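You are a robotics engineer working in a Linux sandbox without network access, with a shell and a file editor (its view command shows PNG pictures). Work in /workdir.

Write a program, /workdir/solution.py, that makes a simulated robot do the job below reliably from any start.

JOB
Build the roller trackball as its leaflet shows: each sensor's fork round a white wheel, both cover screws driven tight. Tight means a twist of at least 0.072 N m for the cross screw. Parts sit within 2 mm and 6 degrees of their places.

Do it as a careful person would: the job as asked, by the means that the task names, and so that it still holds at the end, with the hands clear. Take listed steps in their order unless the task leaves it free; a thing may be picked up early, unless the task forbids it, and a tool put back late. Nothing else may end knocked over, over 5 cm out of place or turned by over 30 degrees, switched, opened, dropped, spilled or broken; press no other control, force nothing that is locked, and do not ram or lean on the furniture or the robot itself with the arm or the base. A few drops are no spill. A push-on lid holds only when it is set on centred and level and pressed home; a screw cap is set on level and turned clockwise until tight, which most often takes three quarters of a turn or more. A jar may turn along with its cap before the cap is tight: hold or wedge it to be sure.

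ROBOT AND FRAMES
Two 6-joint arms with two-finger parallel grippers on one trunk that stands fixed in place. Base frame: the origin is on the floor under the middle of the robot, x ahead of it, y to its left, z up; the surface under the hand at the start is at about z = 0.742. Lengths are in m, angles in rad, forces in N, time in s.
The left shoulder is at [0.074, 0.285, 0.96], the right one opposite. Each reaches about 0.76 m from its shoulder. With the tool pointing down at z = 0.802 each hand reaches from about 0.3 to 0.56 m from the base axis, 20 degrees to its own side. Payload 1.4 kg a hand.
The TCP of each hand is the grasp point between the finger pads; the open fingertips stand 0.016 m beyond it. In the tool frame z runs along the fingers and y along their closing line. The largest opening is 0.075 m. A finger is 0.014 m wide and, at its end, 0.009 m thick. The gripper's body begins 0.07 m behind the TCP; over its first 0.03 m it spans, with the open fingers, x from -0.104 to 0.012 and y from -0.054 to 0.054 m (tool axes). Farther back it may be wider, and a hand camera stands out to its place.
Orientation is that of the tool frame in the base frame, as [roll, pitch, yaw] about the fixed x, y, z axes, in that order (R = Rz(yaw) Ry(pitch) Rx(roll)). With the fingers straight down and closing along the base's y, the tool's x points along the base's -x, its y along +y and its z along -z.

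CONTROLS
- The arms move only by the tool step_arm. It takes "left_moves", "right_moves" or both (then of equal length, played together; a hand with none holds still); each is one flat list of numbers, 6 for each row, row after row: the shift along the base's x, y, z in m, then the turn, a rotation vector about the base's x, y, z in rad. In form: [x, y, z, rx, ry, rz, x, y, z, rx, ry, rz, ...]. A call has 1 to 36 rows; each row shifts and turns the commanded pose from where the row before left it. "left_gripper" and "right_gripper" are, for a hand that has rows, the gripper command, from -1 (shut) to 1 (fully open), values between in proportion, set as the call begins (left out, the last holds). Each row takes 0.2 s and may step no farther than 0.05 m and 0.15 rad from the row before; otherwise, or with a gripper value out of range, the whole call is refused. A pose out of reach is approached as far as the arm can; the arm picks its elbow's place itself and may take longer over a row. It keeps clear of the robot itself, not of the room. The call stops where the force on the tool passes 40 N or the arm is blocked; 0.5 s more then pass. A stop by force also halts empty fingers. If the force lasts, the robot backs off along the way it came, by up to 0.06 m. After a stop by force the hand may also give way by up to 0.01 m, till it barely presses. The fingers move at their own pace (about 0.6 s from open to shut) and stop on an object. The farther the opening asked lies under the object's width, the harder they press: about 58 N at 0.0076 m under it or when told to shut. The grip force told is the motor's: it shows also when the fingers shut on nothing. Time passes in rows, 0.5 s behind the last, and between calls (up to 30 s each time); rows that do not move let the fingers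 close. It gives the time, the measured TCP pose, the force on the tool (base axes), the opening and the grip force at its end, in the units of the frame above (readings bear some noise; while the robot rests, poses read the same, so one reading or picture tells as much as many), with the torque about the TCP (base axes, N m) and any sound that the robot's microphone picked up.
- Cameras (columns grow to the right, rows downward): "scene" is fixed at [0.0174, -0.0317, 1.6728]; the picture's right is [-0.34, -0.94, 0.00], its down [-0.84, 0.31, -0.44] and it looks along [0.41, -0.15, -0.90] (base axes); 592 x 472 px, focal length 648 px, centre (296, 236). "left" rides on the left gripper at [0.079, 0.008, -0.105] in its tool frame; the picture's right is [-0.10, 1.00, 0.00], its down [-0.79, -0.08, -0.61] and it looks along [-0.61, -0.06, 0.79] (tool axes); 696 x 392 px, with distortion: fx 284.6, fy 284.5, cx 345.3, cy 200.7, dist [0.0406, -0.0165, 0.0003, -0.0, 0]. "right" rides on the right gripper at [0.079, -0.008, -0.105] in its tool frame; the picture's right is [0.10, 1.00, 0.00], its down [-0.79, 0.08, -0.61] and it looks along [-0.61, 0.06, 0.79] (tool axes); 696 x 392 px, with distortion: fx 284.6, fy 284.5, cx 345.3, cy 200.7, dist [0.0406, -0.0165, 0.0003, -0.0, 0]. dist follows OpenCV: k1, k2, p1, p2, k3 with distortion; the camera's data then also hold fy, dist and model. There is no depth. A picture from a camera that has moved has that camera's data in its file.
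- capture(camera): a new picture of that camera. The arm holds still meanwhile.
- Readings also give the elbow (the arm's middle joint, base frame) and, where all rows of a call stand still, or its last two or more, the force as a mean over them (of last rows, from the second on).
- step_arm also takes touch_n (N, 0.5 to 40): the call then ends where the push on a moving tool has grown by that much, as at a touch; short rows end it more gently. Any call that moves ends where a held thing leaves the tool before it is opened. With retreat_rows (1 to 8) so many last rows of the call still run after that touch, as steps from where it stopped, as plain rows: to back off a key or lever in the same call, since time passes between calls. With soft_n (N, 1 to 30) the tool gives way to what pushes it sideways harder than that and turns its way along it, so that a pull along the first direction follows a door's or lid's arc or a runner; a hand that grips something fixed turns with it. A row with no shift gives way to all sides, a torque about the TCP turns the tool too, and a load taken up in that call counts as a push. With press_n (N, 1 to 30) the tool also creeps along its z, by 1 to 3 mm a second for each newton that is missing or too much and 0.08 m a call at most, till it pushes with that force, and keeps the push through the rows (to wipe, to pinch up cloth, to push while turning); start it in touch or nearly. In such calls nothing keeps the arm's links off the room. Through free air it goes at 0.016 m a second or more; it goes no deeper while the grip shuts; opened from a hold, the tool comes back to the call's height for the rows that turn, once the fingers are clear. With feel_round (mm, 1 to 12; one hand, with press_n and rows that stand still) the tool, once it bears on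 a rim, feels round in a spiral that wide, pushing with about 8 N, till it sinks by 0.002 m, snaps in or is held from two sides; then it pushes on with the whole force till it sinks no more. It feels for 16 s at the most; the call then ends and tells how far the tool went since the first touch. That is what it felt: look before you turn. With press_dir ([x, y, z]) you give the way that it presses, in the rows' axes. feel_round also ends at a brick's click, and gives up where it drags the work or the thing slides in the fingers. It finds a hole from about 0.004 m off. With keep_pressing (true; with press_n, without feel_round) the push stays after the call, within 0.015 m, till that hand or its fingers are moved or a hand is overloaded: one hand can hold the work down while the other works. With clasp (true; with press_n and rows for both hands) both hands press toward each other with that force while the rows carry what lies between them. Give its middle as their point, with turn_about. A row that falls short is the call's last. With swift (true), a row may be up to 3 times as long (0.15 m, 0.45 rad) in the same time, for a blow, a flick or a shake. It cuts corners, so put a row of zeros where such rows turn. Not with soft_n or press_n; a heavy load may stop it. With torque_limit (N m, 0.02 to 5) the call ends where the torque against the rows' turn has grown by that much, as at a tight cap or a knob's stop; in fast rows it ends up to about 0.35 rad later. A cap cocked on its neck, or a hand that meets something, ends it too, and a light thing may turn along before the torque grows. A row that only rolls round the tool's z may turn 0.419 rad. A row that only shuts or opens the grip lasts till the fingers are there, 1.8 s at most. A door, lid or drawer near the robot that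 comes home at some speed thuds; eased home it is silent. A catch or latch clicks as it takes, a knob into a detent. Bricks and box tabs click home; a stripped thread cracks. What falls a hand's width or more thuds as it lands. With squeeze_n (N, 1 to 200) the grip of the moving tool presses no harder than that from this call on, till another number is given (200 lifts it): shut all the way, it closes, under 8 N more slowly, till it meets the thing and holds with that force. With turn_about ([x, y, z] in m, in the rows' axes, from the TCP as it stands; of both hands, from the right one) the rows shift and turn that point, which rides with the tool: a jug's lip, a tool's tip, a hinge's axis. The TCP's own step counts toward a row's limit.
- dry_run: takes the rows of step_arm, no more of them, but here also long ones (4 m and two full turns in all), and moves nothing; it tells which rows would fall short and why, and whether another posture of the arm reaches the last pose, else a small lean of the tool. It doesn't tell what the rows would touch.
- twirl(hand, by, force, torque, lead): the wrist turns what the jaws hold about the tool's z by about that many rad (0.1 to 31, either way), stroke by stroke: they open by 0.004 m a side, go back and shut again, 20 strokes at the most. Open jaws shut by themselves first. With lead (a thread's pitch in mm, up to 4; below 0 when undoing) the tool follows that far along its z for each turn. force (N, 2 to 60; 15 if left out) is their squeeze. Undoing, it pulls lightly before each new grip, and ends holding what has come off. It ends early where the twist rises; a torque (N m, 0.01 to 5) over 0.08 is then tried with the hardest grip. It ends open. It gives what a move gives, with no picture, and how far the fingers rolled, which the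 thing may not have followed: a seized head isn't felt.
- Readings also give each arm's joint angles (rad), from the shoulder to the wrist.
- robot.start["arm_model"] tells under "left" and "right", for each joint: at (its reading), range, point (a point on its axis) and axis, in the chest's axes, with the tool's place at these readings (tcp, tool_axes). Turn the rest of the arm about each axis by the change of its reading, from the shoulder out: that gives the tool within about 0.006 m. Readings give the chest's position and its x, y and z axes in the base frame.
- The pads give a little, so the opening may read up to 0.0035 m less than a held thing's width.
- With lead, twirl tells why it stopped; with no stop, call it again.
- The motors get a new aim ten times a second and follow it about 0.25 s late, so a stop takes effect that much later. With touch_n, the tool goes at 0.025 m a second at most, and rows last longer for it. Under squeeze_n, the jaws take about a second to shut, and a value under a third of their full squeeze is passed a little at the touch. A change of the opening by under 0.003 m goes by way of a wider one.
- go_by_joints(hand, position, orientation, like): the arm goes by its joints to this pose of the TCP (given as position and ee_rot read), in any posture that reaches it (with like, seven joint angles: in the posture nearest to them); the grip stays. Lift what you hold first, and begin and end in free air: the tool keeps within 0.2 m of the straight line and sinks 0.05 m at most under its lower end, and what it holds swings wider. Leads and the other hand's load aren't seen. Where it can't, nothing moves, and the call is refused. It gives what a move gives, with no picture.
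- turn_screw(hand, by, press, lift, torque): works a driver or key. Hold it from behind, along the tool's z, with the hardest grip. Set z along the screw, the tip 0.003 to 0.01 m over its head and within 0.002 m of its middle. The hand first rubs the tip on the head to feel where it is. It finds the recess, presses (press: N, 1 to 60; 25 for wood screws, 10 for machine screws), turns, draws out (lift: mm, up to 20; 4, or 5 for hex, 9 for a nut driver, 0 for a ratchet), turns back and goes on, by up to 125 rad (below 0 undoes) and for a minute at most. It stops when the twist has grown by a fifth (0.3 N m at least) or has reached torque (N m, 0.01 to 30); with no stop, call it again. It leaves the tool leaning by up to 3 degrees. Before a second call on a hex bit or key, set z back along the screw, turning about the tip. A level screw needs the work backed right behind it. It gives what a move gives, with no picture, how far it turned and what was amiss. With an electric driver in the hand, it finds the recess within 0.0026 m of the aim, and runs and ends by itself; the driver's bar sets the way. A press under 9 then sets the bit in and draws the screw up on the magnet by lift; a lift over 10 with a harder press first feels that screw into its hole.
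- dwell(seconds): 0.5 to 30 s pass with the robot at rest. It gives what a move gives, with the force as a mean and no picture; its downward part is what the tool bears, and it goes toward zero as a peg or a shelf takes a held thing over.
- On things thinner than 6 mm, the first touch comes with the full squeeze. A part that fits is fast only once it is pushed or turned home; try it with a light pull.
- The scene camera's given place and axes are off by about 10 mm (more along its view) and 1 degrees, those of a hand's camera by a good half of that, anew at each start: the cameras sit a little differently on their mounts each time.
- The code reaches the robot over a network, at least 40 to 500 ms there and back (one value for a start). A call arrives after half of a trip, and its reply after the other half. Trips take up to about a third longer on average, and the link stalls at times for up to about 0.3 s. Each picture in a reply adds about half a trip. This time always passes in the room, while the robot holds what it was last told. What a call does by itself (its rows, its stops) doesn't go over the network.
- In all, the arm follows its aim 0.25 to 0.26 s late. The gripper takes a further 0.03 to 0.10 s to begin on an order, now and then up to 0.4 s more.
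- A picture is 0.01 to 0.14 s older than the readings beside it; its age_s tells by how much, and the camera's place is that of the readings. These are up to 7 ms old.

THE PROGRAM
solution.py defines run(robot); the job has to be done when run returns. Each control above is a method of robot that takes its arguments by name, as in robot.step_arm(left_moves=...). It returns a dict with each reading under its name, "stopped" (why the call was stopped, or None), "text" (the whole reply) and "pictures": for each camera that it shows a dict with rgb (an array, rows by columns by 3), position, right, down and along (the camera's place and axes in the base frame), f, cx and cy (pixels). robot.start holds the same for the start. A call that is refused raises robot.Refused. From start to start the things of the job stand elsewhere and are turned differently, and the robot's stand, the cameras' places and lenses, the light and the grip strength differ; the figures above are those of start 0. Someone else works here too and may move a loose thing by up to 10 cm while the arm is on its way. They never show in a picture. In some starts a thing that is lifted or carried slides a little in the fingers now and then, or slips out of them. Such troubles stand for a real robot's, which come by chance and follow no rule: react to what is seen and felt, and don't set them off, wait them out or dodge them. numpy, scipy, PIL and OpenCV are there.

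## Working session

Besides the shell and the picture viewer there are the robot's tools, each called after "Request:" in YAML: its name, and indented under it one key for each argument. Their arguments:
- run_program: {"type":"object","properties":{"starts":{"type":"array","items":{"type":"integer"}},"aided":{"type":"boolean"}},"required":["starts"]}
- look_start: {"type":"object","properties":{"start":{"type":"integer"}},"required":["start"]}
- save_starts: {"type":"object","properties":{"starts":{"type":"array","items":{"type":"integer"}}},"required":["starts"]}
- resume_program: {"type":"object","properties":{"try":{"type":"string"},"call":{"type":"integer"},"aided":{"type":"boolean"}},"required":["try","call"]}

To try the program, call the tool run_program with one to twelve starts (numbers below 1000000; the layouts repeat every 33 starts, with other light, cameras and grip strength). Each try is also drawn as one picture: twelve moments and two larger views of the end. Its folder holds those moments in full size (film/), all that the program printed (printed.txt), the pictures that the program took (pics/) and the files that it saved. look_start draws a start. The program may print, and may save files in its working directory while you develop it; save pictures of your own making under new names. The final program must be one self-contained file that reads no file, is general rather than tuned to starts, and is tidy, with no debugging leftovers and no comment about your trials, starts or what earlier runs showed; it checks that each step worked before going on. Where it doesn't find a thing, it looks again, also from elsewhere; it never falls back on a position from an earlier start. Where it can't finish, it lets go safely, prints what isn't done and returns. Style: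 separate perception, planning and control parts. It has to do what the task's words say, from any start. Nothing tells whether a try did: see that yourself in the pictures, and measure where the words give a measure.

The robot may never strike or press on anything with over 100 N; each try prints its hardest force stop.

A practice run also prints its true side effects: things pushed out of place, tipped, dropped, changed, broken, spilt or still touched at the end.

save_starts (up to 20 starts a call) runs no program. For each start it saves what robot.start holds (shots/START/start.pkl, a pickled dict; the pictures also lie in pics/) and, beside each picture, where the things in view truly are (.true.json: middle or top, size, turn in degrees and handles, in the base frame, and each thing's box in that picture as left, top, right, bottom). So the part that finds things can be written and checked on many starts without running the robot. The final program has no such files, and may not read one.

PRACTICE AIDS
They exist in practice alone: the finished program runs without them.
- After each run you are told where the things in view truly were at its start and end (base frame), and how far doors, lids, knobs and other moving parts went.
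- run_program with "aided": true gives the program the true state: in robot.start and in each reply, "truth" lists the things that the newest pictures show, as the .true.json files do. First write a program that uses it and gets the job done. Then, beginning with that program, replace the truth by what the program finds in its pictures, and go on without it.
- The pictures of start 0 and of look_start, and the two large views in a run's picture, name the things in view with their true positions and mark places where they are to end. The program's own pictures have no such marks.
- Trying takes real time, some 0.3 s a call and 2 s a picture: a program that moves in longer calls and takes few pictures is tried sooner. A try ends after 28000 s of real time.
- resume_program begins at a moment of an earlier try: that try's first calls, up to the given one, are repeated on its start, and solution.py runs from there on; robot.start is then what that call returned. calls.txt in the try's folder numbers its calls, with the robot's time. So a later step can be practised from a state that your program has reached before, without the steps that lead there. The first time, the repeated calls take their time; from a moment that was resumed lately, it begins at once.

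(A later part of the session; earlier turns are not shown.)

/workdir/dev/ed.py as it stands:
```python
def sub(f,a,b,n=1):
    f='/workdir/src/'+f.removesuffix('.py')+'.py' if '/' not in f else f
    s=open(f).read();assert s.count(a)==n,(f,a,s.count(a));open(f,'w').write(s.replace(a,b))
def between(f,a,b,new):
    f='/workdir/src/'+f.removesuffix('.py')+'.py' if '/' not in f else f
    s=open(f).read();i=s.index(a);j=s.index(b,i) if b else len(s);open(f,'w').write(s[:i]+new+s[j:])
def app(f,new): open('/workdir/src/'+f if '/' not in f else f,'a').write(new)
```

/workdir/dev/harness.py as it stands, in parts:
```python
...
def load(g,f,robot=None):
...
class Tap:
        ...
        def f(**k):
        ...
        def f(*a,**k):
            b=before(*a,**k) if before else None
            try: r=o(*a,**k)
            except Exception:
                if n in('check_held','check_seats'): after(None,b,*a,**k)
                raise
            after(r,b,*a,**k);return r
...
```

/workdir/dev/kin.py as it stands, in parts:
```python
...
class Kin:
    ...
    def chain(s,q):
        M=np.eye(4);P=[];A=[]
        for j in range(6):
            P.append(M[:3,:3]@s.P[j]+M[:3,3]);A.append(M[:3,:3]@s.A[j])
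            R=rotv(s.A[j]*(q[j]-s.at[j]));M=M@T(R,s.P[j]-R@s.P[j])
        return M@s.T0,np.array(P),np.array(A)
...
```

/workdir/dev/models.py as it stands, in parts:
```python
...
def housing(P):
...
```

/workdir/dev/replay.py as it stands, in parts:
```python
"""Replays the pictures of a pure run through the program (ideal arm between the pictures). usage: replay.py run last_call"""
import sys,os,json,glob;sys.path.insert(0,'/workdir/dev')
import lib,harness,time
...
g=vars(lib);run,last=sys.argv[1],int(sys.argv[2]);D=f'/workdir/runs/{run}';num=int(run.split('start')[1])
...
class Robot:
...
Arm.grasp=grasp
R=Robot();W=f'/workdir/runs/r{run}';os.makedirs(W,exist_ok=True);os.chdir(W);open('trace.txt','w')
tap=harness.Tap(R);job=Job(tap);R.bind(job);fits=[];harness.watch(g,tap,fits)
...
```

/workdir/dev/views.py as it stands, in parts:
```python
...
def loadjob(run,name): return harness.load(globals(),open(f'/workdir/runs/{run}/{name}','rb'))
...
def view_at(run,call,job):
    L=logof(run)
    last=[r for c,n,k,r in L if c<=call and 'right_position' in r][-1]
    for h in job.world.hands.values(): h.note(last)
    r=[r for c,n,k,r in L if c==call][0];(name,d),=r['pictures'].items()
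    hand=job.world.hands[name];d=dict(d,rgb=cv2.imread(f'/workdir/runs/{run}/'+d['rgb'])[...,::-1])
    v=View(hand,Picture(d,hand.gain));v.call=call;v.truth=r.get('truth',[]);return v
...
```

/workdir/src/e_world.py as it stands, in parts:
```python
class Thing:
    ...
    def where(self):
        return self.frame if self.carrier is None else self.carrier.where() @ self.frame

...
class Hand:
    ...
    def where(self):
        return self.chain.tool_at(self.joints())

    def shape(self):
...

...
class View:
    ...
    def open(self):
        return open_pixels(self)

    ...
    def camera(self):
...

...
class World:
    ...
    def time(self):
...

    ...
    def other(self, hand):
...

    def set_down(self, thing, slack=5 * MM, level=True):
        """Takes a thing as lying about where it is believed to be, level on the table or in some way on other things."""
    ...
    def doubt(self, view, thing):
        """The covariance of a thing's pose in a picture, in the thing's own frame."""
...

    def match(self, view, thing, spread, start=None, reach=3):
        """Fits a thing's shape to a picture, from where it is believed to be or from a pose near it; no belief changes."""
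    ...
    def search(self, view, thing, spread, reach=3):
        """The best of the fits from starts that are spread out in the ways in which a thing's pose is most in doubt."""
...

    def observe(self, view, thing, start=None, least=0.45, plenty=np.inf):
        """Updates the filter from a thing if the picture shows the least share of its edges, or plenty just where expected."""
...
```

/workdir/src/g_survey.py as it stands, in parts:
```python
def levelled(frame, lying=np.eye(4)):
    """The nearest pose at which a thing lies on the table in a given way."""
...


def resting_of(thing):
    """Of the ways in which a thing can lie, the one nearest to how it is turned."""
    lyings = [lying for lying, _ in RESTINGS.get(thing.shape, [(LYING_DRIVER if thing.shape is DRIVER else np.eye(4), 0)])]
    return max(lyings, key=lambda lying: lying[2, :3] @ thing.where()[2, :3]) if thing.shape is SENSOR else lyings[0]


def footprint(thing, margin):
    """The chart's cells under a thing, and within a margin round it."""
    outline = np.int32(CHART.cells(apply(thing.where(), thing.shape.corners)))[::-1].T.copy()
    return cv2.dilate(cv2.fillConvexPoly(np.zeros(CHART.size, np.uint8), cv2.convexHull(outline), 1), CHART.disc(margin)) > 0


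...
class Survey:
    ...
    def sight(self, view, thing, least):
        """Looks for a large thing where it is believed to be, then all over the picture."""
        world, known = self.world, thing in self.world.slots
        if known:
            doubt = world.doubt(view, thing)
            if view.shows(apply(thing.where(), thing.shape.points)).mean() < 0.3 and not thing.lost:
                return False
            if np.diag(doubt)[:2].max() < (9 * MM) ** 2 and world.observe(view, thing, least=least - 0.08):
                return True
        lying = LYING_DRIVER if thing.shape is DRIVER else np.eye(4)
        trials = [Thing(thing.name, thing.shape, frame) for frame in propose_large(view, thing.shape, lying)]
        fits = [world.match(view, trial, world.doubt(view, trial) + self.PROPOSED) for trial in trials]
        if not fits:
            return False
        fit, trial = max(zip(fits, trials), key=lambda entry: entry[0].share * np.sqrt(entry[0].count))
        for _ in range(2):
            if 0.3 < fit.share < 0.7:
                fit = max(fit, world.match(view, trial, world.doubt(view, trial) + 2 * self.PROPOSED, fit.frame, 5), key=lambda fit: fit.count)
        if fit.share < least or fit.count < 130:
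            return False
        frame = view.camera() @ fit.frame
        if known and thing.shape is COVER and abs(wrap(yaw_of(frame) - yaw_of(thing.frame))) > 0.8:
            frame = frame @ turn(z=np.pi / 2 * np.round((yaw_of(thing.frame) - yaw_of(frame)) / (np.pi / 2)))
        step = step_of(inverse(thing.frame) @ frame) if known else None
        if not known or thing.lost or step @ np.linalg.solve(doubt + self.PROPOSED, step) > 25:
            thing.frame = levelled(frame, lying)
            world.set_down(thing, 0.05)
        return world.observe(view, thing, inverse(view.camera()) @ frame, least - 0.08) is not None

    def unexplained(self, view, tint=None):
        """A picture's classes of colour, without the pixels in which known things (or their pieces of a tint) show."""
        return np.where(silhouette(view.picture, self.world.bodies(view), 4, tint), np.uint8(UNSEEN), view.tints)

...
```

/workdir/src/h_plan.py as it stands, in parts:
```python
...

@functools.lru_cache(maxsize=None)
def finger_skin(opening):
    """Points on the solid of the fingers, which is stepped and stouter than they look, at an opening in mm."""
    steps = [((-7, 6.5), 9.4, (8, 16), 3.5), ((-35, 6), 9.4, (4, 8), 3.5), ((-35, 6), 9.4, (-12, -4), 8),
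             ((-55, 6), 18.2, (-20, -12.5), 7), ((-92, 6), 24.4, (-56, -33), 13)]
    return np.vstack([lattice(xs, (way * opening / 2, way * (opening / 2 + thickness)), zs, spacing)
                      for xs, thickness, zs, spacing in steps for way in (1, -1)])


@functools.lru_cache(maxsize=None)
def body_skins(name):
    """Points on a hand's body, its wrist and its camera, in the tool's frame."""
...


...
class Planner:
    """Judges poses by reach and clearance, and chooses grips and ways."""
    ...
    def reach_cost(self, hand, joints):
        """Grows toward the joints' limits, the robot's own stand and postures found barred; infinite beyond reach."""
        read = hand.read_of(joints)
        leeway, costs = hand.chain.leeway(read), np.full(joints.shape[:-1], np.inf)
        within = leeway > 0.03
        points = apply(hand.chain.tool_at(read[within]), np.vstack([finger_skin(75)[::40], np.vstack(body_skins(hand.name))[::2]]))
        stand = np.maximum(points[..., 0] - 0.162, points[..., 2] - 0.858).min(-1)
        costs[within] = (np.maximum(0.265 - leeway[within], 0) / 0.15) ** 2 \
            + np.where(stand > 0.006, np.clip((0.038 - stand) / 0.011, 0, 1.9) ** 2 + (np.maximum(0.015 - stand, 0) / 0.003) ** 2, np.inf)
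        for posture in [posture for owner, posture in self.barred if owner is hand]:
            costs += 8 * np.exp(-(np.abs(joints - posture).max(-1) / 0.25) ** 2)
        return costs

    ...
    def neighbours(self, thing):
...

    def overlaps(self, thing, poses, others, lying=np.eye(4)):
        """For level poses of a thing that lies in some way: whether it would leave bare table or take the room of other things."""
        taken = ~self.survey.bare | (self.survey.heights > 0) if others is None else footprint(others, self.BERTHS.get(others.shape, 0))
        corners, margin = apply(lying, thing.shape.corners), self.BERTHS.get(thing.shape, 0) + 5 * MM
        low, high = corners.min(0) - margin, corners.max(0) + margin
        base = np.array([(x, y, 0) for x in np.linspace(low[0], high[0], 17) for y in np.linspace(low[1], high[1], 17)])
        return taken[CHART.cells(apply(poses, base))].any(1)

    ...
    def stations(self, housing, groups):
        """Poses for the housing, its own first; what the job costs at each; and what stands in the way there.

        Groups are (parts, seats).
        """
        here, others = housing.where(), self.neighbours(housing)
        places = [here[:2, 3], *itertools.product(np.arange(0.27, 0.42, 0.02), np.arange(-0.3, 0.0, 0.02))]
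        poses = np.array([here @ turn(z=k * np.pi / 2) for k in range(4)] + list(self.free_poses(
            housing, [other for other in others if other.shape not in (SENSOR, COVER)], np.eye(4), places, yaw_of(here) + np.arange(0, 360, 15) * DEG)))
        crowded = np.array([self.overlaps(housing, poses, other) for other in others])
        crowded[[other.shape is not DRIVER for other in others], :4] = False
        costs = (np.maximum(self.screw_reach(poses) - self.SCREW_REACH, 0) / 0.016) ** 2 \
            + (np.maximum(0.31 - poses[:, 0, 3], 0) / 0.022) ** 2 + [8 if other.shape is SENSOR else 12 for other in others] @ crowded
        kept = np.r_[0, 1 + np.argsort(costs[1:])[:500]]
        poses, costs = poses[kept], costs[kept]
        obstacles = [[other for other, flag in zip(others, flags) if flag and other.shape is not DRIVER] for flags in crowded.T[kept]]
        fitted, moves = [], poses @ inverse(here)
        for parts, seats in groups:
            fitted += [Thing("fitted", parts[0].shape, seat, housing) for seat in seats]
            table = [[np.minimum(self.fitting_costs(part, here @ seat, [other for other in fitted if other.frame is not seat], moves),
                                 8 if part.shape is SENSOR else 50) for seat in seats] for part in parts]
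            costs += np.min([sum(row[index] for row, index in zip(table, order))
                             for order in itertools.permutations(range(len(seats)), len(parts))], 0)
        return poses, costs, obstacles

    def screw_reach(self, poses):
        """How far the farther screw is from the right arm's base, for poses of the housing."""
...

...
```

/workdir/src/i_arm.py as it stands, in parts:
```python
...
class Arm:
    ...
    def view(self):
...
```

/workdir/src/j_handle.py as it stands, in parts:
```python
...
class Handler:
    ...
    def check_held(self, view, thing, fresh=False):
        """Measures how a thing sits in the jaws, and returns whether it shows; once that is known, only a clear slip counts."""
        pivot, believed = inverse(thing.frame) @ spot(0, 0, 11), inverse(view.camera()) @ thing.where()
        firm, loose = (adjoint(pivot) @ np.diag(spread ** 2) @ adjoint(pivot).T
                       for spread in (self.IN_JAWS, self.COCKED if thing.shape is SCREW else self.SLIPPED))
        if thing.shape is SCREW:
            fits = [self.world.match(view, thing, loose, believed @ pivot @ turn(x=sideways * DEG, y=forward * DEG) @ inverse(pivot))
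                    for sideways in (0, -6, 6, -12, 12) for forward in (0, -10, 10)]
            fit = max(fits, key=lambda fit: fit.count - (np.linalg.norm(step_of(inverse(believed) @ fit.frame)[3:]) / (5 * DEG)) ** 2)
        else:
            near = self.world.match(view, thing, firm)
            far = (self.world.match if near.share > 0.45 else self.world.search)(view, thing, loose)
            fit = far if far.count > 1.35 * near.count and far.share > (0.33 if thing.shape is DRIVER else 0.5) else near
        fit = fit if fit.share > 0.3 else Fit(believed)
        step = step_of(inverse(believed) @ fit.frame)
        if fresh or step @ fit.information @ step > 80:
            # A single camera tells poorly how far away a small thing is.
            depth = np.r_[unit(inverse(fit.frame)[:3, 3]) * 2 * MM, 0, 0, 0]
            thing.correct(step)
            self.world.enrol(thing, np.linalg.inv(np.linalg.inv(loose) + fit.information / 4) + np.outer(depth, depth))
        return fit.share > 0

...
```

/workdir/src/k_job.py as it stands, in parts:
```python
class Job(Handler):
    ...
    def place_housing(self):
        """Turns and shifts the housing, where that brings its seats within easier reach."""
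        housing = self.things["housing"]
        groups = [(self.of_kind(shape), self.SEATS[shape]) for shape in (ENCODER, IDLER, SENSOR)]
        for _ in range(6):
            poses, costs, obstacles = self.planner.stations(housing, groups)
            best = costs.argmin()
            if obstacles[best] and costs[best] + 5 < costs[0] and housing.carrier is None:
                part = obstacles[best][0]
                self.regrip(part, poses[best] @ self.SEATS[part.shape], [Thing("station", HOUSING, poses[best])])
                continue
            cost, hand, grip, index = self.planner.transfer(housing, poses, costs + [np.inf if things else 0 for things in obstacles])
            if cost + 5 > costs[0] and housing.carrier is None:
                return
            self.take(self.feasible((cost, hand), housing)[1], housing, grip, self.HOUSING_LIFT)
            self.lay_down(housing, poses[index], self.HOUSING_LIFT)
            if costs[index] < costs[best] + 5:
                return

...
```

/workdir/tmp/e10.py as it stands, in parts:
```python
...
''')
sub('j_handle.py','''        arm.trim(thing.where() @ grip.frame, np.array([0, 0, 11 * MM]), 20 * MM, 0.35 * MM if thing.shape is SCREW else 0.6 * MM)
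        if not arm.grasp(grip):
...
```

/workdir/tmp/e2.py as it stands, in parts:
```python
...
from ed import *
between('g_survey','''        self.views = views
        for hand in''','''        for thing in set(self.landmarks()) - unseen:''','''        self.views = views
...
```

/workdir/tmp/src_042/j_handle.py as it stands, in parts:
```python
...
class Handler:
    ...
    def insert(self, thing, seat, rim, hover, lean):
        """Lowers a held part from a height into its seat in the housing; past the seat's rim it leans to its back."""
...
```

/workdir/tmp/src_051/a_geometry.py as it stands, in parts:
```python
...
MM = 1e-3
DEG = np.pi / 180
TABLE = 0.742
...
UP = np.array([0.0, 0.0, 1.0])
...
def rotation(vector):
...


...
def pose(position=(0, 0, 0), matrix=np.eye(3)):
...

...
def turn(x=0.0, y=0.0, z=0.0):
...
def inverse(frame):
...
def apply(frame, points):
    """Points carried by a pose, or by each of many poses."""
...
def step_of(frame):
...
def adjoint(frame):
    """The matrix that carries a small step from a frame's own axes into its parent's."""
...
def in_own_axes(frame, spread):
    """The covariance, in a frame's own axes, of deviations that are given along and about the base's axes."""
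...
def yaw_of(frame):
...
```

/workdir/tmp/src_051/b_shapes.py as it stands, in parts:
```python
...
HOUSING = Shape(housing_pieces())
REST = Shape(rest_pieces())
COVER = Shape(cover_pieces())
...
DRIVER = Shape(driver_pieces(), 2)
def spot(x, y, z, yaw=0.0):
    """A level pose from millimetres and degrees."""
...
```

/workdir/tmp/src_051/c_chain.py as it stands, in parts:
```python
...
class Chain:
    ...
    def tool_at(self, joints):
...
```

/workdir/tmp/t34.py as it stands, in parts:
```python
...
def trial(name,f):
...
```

```bash
cd /workdir && cp -r src tmp/src_pre052 && cat > tmp/e1.py <<'EOF'
import sys;sys.path.insert(0,'/workdir/dev')
from ed import sub
# stand margin from the whole hand
sub('h_plan','''        points = apply(hand.chain.tool_at(read[within]), np.vstack([finger_skin(75)[::40], np.vstack(body_skins(hand.name))[::2]]))
''','''        points = apply(hand.chain.tool_at(read[within]), hand_outline(hand.name))
''')
sub('h_plan','''@functools.lru_cache(maxsize=None)
def hand_hull(name):''','''@functools.lru_cache(maxsize=None)
def hand_outline(name):
    """Points on the edges of an open hand."""
    edges = [skin[np.sum((skin == skin.min(0)) | (skin == skin.max(0)), axis=1) > 1] for skin in body_skins(name)]
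    return np.vstack([finger_skin(75)[::40], *edges])


@functools.lru_cache(maxsize=None)
def hand_hull(name):''')
sub('h_plan','''np.where(stand > 0.006, np.clip((0.038 - stand) / 0.011, 0, 1.9) ** 2 + (np.maximum(0.015 - stand, 0) / 0.003) ** 2, np.inf)''',
 '''np.where(stand > 0.004, (np.maximum(0.033 - stand, 0) / 0.014) ** 2 + (np.maximum(0.012 - stand, 0) / 0.003) ** 2, np.inf)''')
# leaning large things
sub('g_survey','''def footprint(thing, margin):''','''def leanings(shape, frame):
    """Poses near a level one at which one side of a shape is raised on something else."""
    corners = apply(frame, shape.corners)
    for side in range(4):
        way = rotation((0, 0, yaw_of(frame) + side * np.pi / 2))[:, 0]
        edge = np.r_[corners[(corners @ way).argmin(), :2], TABLE]
        yield pose(edge) @ turn(*np.cross(way, UP) * 8 * DEG) @ pose(-edge) @ frame


def footprint(thing, margin):''')
sub('g_survey','''        if fit.share < least or fit.count < 130:
            return False
        frame = view.camera() @ fit.frame
''','''        if known and thing.lost and 0.2 < fit.share < 0.55 and self.sight_leaning(view, thing, trial, fit):
            return True
        if fit.share < least or fit.count < 130:
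            return False
        frame = view.camera() @ fit.frame
''')
sub('g_survey','''    def unexplained(self''','''    def sight_leaning(self, view, thing, trial, level_fit):
        """Finds a large thing that fits the picture far better if it leans on another one."""
        spread = self.world.doubt(view, trial) + self.PROPOSED + in_own_axes(trial.frame, self.LEANING * [1, 1, 1.2, 0.8, 0.8, 0])
        fit = max((self.world.match(view, trial, spread, inverse(view.camera()) @ start, 6)
                   for start in leanings(thing.shape, trial.frame)), key=lambda fit: fit.count)
        frame = view.camera() @ fit.frame
        if fit.share < 0.5 or fit.count < max(1.5 * level_fit.count, 200) or frame[2, :3] @ trial.frame[2, :3] > np.cos(4 * DEG):
            return False
        thing.frame = frame
        self.world.set_down(thing, 0.02, level=False)
        return self.world.observe(view, thing, fit.frame) is not None

    def unexplained(self''')
sub('g_survey','''def resting_of(thing):''','''def leans(thing):
    return thing.where()[2, :3] @ resting_of(thing)[2, :3] < np.cos(3 * DEG)


def resting_of(thing):''')
sub('h_plan','''        here, others = housing.where(), self.neighbours(housing)
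''','''        here, others = levelled(housing.where()), self.neighbours(housing)
''')
sub('h_plan','''        crowded[[other.shape is not DRIVER for other in others], :4] = False
        costs = (np.maximum(self.screw_reach(poses) - self.SCREW_REACH, 0) / 0.016) ** 2 \\
''','''        crowded[[other.shape is not DRIVER and not leans(housing) for other in others], :4] = False
        close = sum(self.overlaps(housing, poses, other, spare=10 * MM) for other in others if other.shape in (COVER, REST))
        costs = (np.maximum(self.screw_reach(poses) - self.SCREW_REACH, 0) / 0.016) ** 2 + 1.5 * close * (np.arange(len(poses)) > 0) \\
''')
sub('h_plan','''    def overlaps(self, thing, poses, others, lying=np.eye(4)):''','''    def overlaps(self, thing, poses, others, lying=np.eye(4), spare=0.0):''')
sub('h_plan','''self.BERTHS.get(thing.shape, 0) + 5 * MM''','''self.BERTHS.get(thing.shape, 0) + 5 * MM + spare''')
sub('k_job','''            best = costs.argmin()
            if obstacles[best] and costs[best] + 5 < costs[0] and housing.carrier is None:''','''            best, standing = costs.argmin(), housing.carrier is None and not leans(housing)
            if obstacles[best] and costs[best] + 5 < costs[0] and standing:''')
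sub('k_job','''            if cost + 5 > costs[0] and housing.carrier is None:''','''            if cost + 5 > costs[0] and standing:''')
sub('j_handle','''            fit = far if far.count > 1.35''','''            if far.share < 0.33 and thing.shape in (HOUSING, COVER):
                far = max(far, self.world.search(view, thing, 8 * loose, reach=8), key=lambda fit: fit.count)
            fit = far if far.count > 1.35''')
EOF
python tmp/e1.py && grep -n "^RESTINGS" -A12 src/*.py | head -30; grep -n "^LARGE" src/*.py; grep -n "def in_own_axes" -A6 src/*.py
(timeout 280 python dev/replay.py 051_start282 128 2>&1 | tail -8; grep -n "held housing\|SURVEY\|take \|!!" runs/r051_start282/trace.txt) & 
(timeout 280 python dev/mock.py 1:8 26 32 2>&1 | tail -20); wait
```

```text
src/b_shapes.py:135:RESTINGS = {shape: [(resting(shape, turn(x * DEG, y * DEG)), yaws) for x, y, yaws in turns] for shape, turns in {
src/b_shapes.py-136-    SENSOR: [(0, 0, 360), (-90, 0, 360), (90, 0, 360), (0, 90, 360), (0, -90, 360)], ENCODER: [(0, -4, 360)], IDLER: [(0, 0, 180)],
src/b_shapes.py-137-    SCREW: [(0, 83, 360)], BALL: [(0, 0, 1)], COVER: [(0, 0, 90), (10, 0, 360)]}.items()}
src/b_shapes.py-138-LYING_DRIVER = spot(0, 0, 14) @ turn(y=4 * DEG)
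src/b_shapes.py-139-
src/b_shapes.py-140-LOADED_REST = Shape(rest_pieces() + [(apply(frame, points * MM) / MM, material) for shape, frame in zip(
src/b_shapes.py-141-    (ENCODER, ENCODER, IDLER), ROLLER_RESTS) for points, material in shape.pieces])
src/b_shapes.py-142-
src/b_shapes.py-143-
src/b_shapes.py-144-LARGE = (HOUSING, CLOSED, COVER, REST, LOADED_REST, DRIVER)
src/b_shapes.py:144:LARGE = (HOUSING, CLOSED, COVER, REST, LOADED_REST, DRIVER)
src/a_geometry.py:105:def in_own_axes(frame, spread):
src/a_geometry.py-106-    """The covariance, in a frame's own axes, of deviations that are given along and about the base's axes."""
src/a_geometry.py-107-    back = adjoint(pose(matrix=frame[:3, :3].T))
src/a_geometry.py-108-    return back @ np.diag(np.square(spread)) @ back.T
src/a_geometry.py-109-
src/a_geometry.py-110-
src/a_geometry.py-111-def yaw_of(frame):
end at /workdir/runs/051_start282/pics/059_left.png wanted right
29:SURVEY housing [305.1 -22.4 742.2 -0.0 -0.1 -111.8] cover [369.4 -171.9 741.8 -0.0 0.1 97.1] rest [531.8 26.7 742.0 -0.0 0.0 -86.5] screwdriver [349.5 121.6 755.8 0.2 3.8 -7.4]
44:  take housing right tool z [-0.16, 0.06, -0.98] x [-0.91, 0.37, 0.17]
26 | (0.27,-0.04,-157) calls 236 rows 2220 stand 6 cpu 87 | r:hou r:enc l:enc l:idl r:sen r:sen r:bal r:cov r:scr r:scr l:scr
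32 | (0.35,-0.06,-9) calls 246 rows 2232 stand 17 cpu 73 | r:hou l:enc l:enc l:idl r:sen r:sen r:sen r:bal r:cov r:scr r:scr l:scr
```

```bash
cd /workdir && python - <<'EOF'
s=open('dev/replay.py').read()
s=s.replace("R=Robot();W=","""if os.environ.get('OLD'):
    t=open('/workdir/tmp/src_051/h_plan.py').read();a=t.index('    def reach_cost');b=t.index('    def ease');exec('class _P:\\n'+t[a:b],g);Planner.reach_cost=g['_P'].reach_cost
    _o=Planner.overlaps;Planner.overlaps=lambda s,t,p,o,lying=np.eye(4),spare=0.:_o(s,t,p,o,lying)*(spare==0)
R=Robot();W=""")
open('dev/replay.py','w').write(s)
EOF
(OLD=1 timeout 280 python dev/replay.py 051_start282 128 2>&1 | tail -8; grep -n "held housing\|SURVEY\|take \|!!" runs/r051_start282/trace.txt) & 
(timeout 280 python dev/mock.py 1:8 18 16 2>&1 | tail -20); wait
```

```text
#85 place the housing: the housing is not where it was expected
end at /workdir/runs/051_start282/pics/130_left.png wanted left
29:SURVEY housing [305.1 -22.4 742.2 -0.0 -0.1 -111.8] cover [369.4 -171.9 741.8 -0.0 0.1 97.1] rest [531.8 26.7 742.0 -0.0 0.0 -86.5] screwdriver [349.5 121.6 755.8 0.2 3.8 -7.4]
44:  take housing left tool z [-0.06, -0.16, -0.98] x [0.37, 0.91, -0.17]
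54:  #75 held housing 0.52 n708 | 0.52 n708 -> [-0.6 -0.0 -0.6 0.0 -0.2 0.0]
59:  #79 held housing 0.13 n179 | 0.19 n259 -> [1.0 0.1 6.0 -0.3 -0.3 0.1]
70:!! #85 place the housing: the housing is not where it was expected
113:SURVEY housing [358.0 -51.3 751.7 -9.1 -1.6 -6.9] cover [368.7 -171.7 741.7 0.1 0.1 96.9] rest [531.4 26.6 742.2 -0.1 0.1 -86.6] screwdriver [351.2 125.3 753.9 0.3 3.6 -8.7]
114:  take housing left tool z [0.19, -0.18, -0.97] x [-0.97, 0.09, -0.21]
18 | (0.35,-0.04,8) calls 235 rows 2201 stand 10 cpu 82 | l:hou l:enc l:enc l:idl r:sen r:sen r:bal r:cov r:scr r:scr l:scr
16 | (0.33,-0.04,-13) calls 248 rows 2209 stand 2 cpu 113 | r:hou l:enc l:enc r:idl l:sen r:sen r:sen r:bal r:cov r:scr r:scr l:scr
```

```bash
cd /workdir && cat > tmp/t127.py <<'EOF'
import sys;sys.path.insert(0,'/workdir/dev')
from views import *
six=lambda e:np.round(np.r_[e[:3]*1e3,np.degrees(e[3:])],1)
run='r051_start282'
job=loadjob(run,'ck_s_125.pkl');w=job.world;h=w.things['housing']
fits=harness.load(globals(),open(f'/workdir/runs/{run}/fits.pkl','rb'))
print([ (f[0],f[1]) for f in fits if f[0] in (75,79)], len(fits[0]))
f75=[f for f in fits if f[0]==75][-1];print([type(x) for x in f75])
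EOF
python tmp/t127.py; grep -n "fits.append" -B3 -A3 dev/harness.py | head -60
```

```text
85-            keep(view,thing,F.frame)
86-        return f
87-    def keep(view,thing,frame):
88:            fits.append(dict(call=getattr(view,'call',0),name=thing.name,shape=thing.shape,frame=frame,guess=last['guess'],spread=last['spread'],up=last['up'],bodies=[(x if x.materials[0]!='finger' else ('jaws',float(np.abs(x.pieces[0][0][:,1]).min()*2+.1)),y) for x,y in last['bodies']],gain=view.hand.gain,hand=view.hand.name))
89-    def side(r,b,s,view,thing):
90-        d=g['step_of'](g['inverse'](b[1])@g['inverse'](s.things['housing'].where())@thing.where())
91-        say(f"  #{view.call} SIDE {thing.name} {'ok' if r else 'FAIL'} in tool {six(g['step_of'](b[2]@thing.frame@g['inverse'](b[0])@g['inverse'](b[2])))} vs housing {six(d)}")Traceback (most recent call last):
  File "/workdir/tmp/t127.py", line 7, in <module>
    print([ (f[0],f[1]) for f in fits if f[0] in (75,79)], len(fits[0]))
                                         ~^^^
KeyError: 0
```

```bash
cd /workdir && cat > tmp/t127.py <<'EOF'
import sys;sys.path.insert(0,'/workdir/dev')
from views import *
import time
six=lambda e:np.round(np.r_[e[:3]*1e3,np.degrees(e[3:])],1)
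run='r051_start282'
job=loadjob(run,'ck_s_125.pkl');w=job.world;h=w.things['housing']
fits=harness.load(globals(),open(f'/workdir/runs/{run}/fits.pkl','rb'))
f=[f for f in fits if f['call']==75 and f['name']=='housing'][-1]
v=view_at(run,79,job);hand=v.hand
h.carrier=hand;h.frame=hand.mount@f['frame'];h.lost=False
pivot=inverse(h.frame)@spot(0,0,11);bel=inverse(v.camera())@h.where()
def cov(sp): return adjoint(pivot)@np.diag(sp**2)@adjoint(pivot).T
loose=cov(job.SLIPPED)
for k in (1,4,8,16):
  for reach in (3,8):
    t0=time.time();fit=w.search(v,h,k*loose,reach);print(k,reach,round(fit.share,2),round(fit.count),six(step_of(inverse(pivot)@inverse(bel)@fit.frame@pivot)),round(time.time()-t0,1))
wide=cov(np.array([8*MM,1*MM,8*MM,5*DEG,10*DEG,3*DEG]));out=[]
for x,z,p in itertools.product((-12,-6,0,6,12),(-6,0,6),(-10,0,10)):
    fit=w.match(v,h,wide,bel@pivot@spot(x,0,z)@turn(y=p*DEG)@inverse(pivot),6);out.append((round(fit.count),round(fit.share,2),x,z,p,list(six(step_of(inverse(pivot)@inverse(bel)@fit.frame@pivot)))))
for o in sorted(out)[::-1][:8]: print(o[:5],np.array(o[5]))
EOF
time python tmp/t127.py
```

```text
1 3 0.53 744 [ 1.   0.1  6.  -0.3 -0.3  0.1] 3.5
1 8 0.53 745 [ 1.   0.1  6.  -0.3 -0.3  0.1] 7.3
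4 3 0.53 745 [ 1.   0.1  6.1 -0.2 -0.3  0.1] 3.5
4 8 0.53 746 [ 1.   0.1  6.1 -0.2 -0.3  0.1] 7.4
8 3 0.53 746 [ 1.   0.1  6.1 -0.2 -0.3  0.1] 4.1
8 8 0.53 746 [ 1.   0.1  6.1 -0.2 -0.3  0.1] 7.4
16 3 0.53 744 [ 1.   0.1  6.1 -0.2 -0.3  0.1] 4.1
16 8 0.53 744 [ 1.   0.1  6.1 -0.2 -0.3  0.2] 7.2
(744, np.float64(0.53), 0, 6, 0) [ 1.   0.1  6.1 -0.2 -0.3  0.1]
(743, np.float64(0.53), 6, 6, 0) [ 1.   0.1  6.1 -0.2 -0.3  0.1]
(343, np.float64(0.25), 0, 0, -10) [-1.3  0.1  3.6 -0.2 -6.3  0.1]
(314, np.float64(0.22), 6, 0, 0) [ 4.6  0.8  4.3 -0.3 -2.3 -1. ]
(297, np.float64(0.2), 6, 6, 10) [4.  0.3 7.6 0.2 5.8 0.2]
(269, np.float64(0.2), -6, 6, 0) [-2.6  0.5  7.1 -0.1  1.  -0.3]
(258, np.float64(0.19), 6, -6, 0) [ 0.9  0.3 -1.1  0.5 -4.3  0.4]
(257, np.float64(0.18), 6, -6, 10) [1.7 0.8 2.  0.7 5.7 0. ]
real	1m10.667s
user	2m15.692s
sys	0m0.440s
```

```bash
cd /workdir && python - <<'EOF'
import sys;sys.path.insert(0,'/workdir/dev')
from ed import sub
sub('j_handle','''            if far.share < 0.33 and thing.shape in (HOUSING, COVER):
                far = max(far, self.world.search(view, thing, 8 * loose, reach=8), key=lambda fit: fit.count)
''','')
EOF
diff -r tmp/src_051 src | grep -v "^Only" | head -150; cat src/[a-y]_*.py > solution.py && python -c "import solution" && rm -rf tmp/src_052 && cp -r src tmp/src_052
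```

```text
diff -r tmp/src_051/e_world.py src/e_world.py
4c4
<     seat, cradle, grip, width, confirmed, losses = None, None, None, 0.0, False, 0
---
>     seat, cradle, grip, width, confirmed, losses, entries = None, None, None, 0.0, False, 0, 0
diff -r tmp/src_051/g_survey.py src/g_survey.py
6a7,10
> def leans(thing):
>     return thing.where()[2, :3] @ resting_of(thing)[2, :3] < np.cos(3 * DEG)
> 
> 
12a17,25
> def leanings(shape, frame):
>     """Poses near a level one at which one side of a shape is raised on something else."""
>     corners = apply(frame, shape.corners)
>     for side in range(4):
>         way = rotation((0, 0, yaw_of(frame) + side * np.pi / 2))[:, 0]
>         edge = np.r_[corners[(corners @ way).argmin(), :2], TABLE]
>         yield pose(edge) @ turn(*np.cross(way, UP) * 8 * DEG) @ pose(-edge) @ frame
> 
> 
108a122,123
>         if known and thing.lost and 0.2 < fit.share < 0.55 and self.sight_leaning(view, thing, trial, fit):
>             return True
115c130
<         if not known or step @ np.linalg.solve(doubt + self.PROPOSED, step) > 25:
---
>         if not known or thing.lost or step @ np.linalg.solve(doubt + self.PROPOSED, step) > 25:
118a134,145
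> 
>     def sight_leaning(self, view, thing, trial, level_fit):
>         """Finds a large thing that fits the picture far better if it leans on another one."""
>         spread = self.world.doubt(view, trial) + self.PROPOSED + in_own_axes(trial.frame, self.LEANING * [1, 1, 1.2, 0.8, 0.8, 0])
>         fit = max((self.world.match(view, trial, spread, inverse(view.camera()) @ start, 6)
>                    for start in leanings(thing.shape, trial.frame)), key=lambda fit: fit.count)
>         frame = view.camera() @ fit.frame
>         if fit.share < 0.5 or fit.count < max(1.5 * level_fit.count, 200) or frame[2, :3] @ trial.frame[2, :3] > np.cos(4 * DEG):
>             return False
>         thing.frame = frame
>         self.world.set_down(thing, 0.02, level=False)
>         return self.world.observe(view, thing, fit.frame) is not None
diff -r tmp/src_051/h_plan.py src/h_plan.py
51a52,58
> def hand_outline(name):
>     """Points on the edges of an open hand."""
>     edges = [skin[np.sum((skin == skin.min(0)) | (skin == skin.max(0)), axis=1) > 1] for skin in body_skins(name)]
>     return np.vstack([finger_skin(75)[::40], *edges])
> 
> 
> @functools.lru_cache(maxsize=None)
178c185
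<         points = apply(hand.chain.tool_at(read[within]), np.vstack([finger_skin(75)[::40], np.vstack(body_skins(hand.name))[::2]]))
---
>         points = apply(hand.chain.tool_at(read[within]), hand_outline(hand.name))
181c188
<             + np.where(stand > 0.006, (np.maximum(0.033 - stand, 0) / 0.014) ** 2 + (np.maximum(0.015 - stand, 0) / 0.003) ** 2, np.inf)
---
>             + np.where(stand > 0.004, (np.maximum(0.033 - stand, 0) / 0.014) ** 2 + (np.maximum(0.012 - stand, 0) / 0.003) ** 2, np.inf)
232c239
<     def overlaps(self, thing, poses, others, lying=np.eye(4)):
---
>     def overlaps(self, thing, poses, others, lying=np.eye(4), spare=0.0):
235c242
<         corners, margin = apply(lying, thing.shape.corners), self.BERTHS.get(thing.shape, 0) + 5 * MM
---
>         corners, margin = apply(lying, thing.shape.corners), self.BERTHS.get(thing.shape, 0) + 5 * MM + spare
298c305
<         here, others = housing.where(), self.neighbours(housing)
---
>         here, others = levelled(housing.where()), self.neighbours(housing)
303,304c310,312
<         crowded[[other.shape is not DRIVER for other in others], :4] = False
<         costs = (np.maximum(self.screw_reach(poses) - self.SCREW_REACH, 0) / 0.016) ** 2 \
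---
>         crowded[[other.shape is not DRIVER and not leans(housing) for other in others], :4] = False
>         close = sum(self.overlaps(housing, poses, other, spare=10 * MM) for other in others if other.shape in (COVER, REST))
>         costs = (np.maximum(self.screw_reach(poses) - self.SCREW_REACH, 0) / 0.016) ** 2 + 1.5 * close * (np.arange(len(poses)) > 0) \
diff -r tmp/src_051/i_arm.py src/i_arm.py
23c23
<         self.adrift = False
---
>         self.adrift = self.cramped = False
56a57
>                 self.cramped = "robot's body" in reason
diff -r tmp/src_051/j_handle.py src/j_handle.py
64a65,67
>         if arm.cramped:
>             self.planner.barred += 2 * [(arm.hand, arm.hand.joints())]
>             arm.cramped = False
325a329
>             part.entries += 1
diff -r tmp/src_051/k_job.py src/k_job.py
160,161c160,161
<             best = costs.argmin()
<             if obstacles[best] and costs[best] + 5 < costs[0] and housing.carrier is None:
---
>             best, standing = costs.argmin(), housing.carrier is None and not leans(housing)
>             if obstacles[best] and costs[best] + 5 < costs[0] and standing:
166c166
<             if cost + 5 > costs[0] and housing.carrier is None:
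---
>             if cost + 5 > costs[0] and standing:
203,204c203,205
<         housing = self.things["housing"]
<         doubtful = [part for part in self.things.values() if part.carrier is housing and not part.confirmed]
---
>         housing, drawn_out = self.things["housing"], any(sensor.entries > 1 for sensor in self.of_kind(SENSOR))
>         doubtful = [part for part in self.things.values() if part.carrier is housing
>                     and (not part.confirmed or drawn_out and part.shape is ENCODER)]
```

```bash
cd /workdir && python - <<'EOF'
import sys;sys.path.insert(0,'/workdir/dev')
from ed import sub
sub('g_survey','''def leans(thing):
    return thing.where()[2, :3] @ resting_of(thing)[2, :3] < np.cos(3 * DEG)
''','''def lies_level(thing):
    return thing.carrier is None and thing.where()[2, :3] @ resting_of(thing)[2, :3] > np.cos(3 * DEG)
''')
sub('h_plan','other.shape is not DRIVER and not leans(housing)','other.shape is not DRIVER and lies_level(housing)')
sub('k_job','''best, standing = costs.argmin(), housing.carrier is None and not leans(housing)''','''best = costs.argmin()''')
sub('k_job','''costs[0] and standing:''','''costs[0] and lies_level(housing):''',2)
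EOF
grep -n "lies_level\|leans(" src/*.py; cat src/[a-y]_*.py > solution.py && python -c "import solution" && rm -rf tmp/src_052 && cp -r src tmp/src_052 && timeout 200 python dev/mock.py 1:2 18 2>&1 | tail -3
```

```text
src/g_survey.py:7:def lies_level(thing):
src/h_plan.py:310:        crowded[[other.shape is not DRIVER and lies_level(housing) for other in others], :4] = False
src/k_job.py:161:            if obstacles[best] and costs[best] + 5 < costs[0] and lies_level(housing):
src/k_job.py:166:            if cost + 5 > costs[0] and lies_level(housing):
18 | (0.35,-0.04,8) calls 43 rows 389 stand 22 cpu 21 | l:hou l:enc l:enc
```

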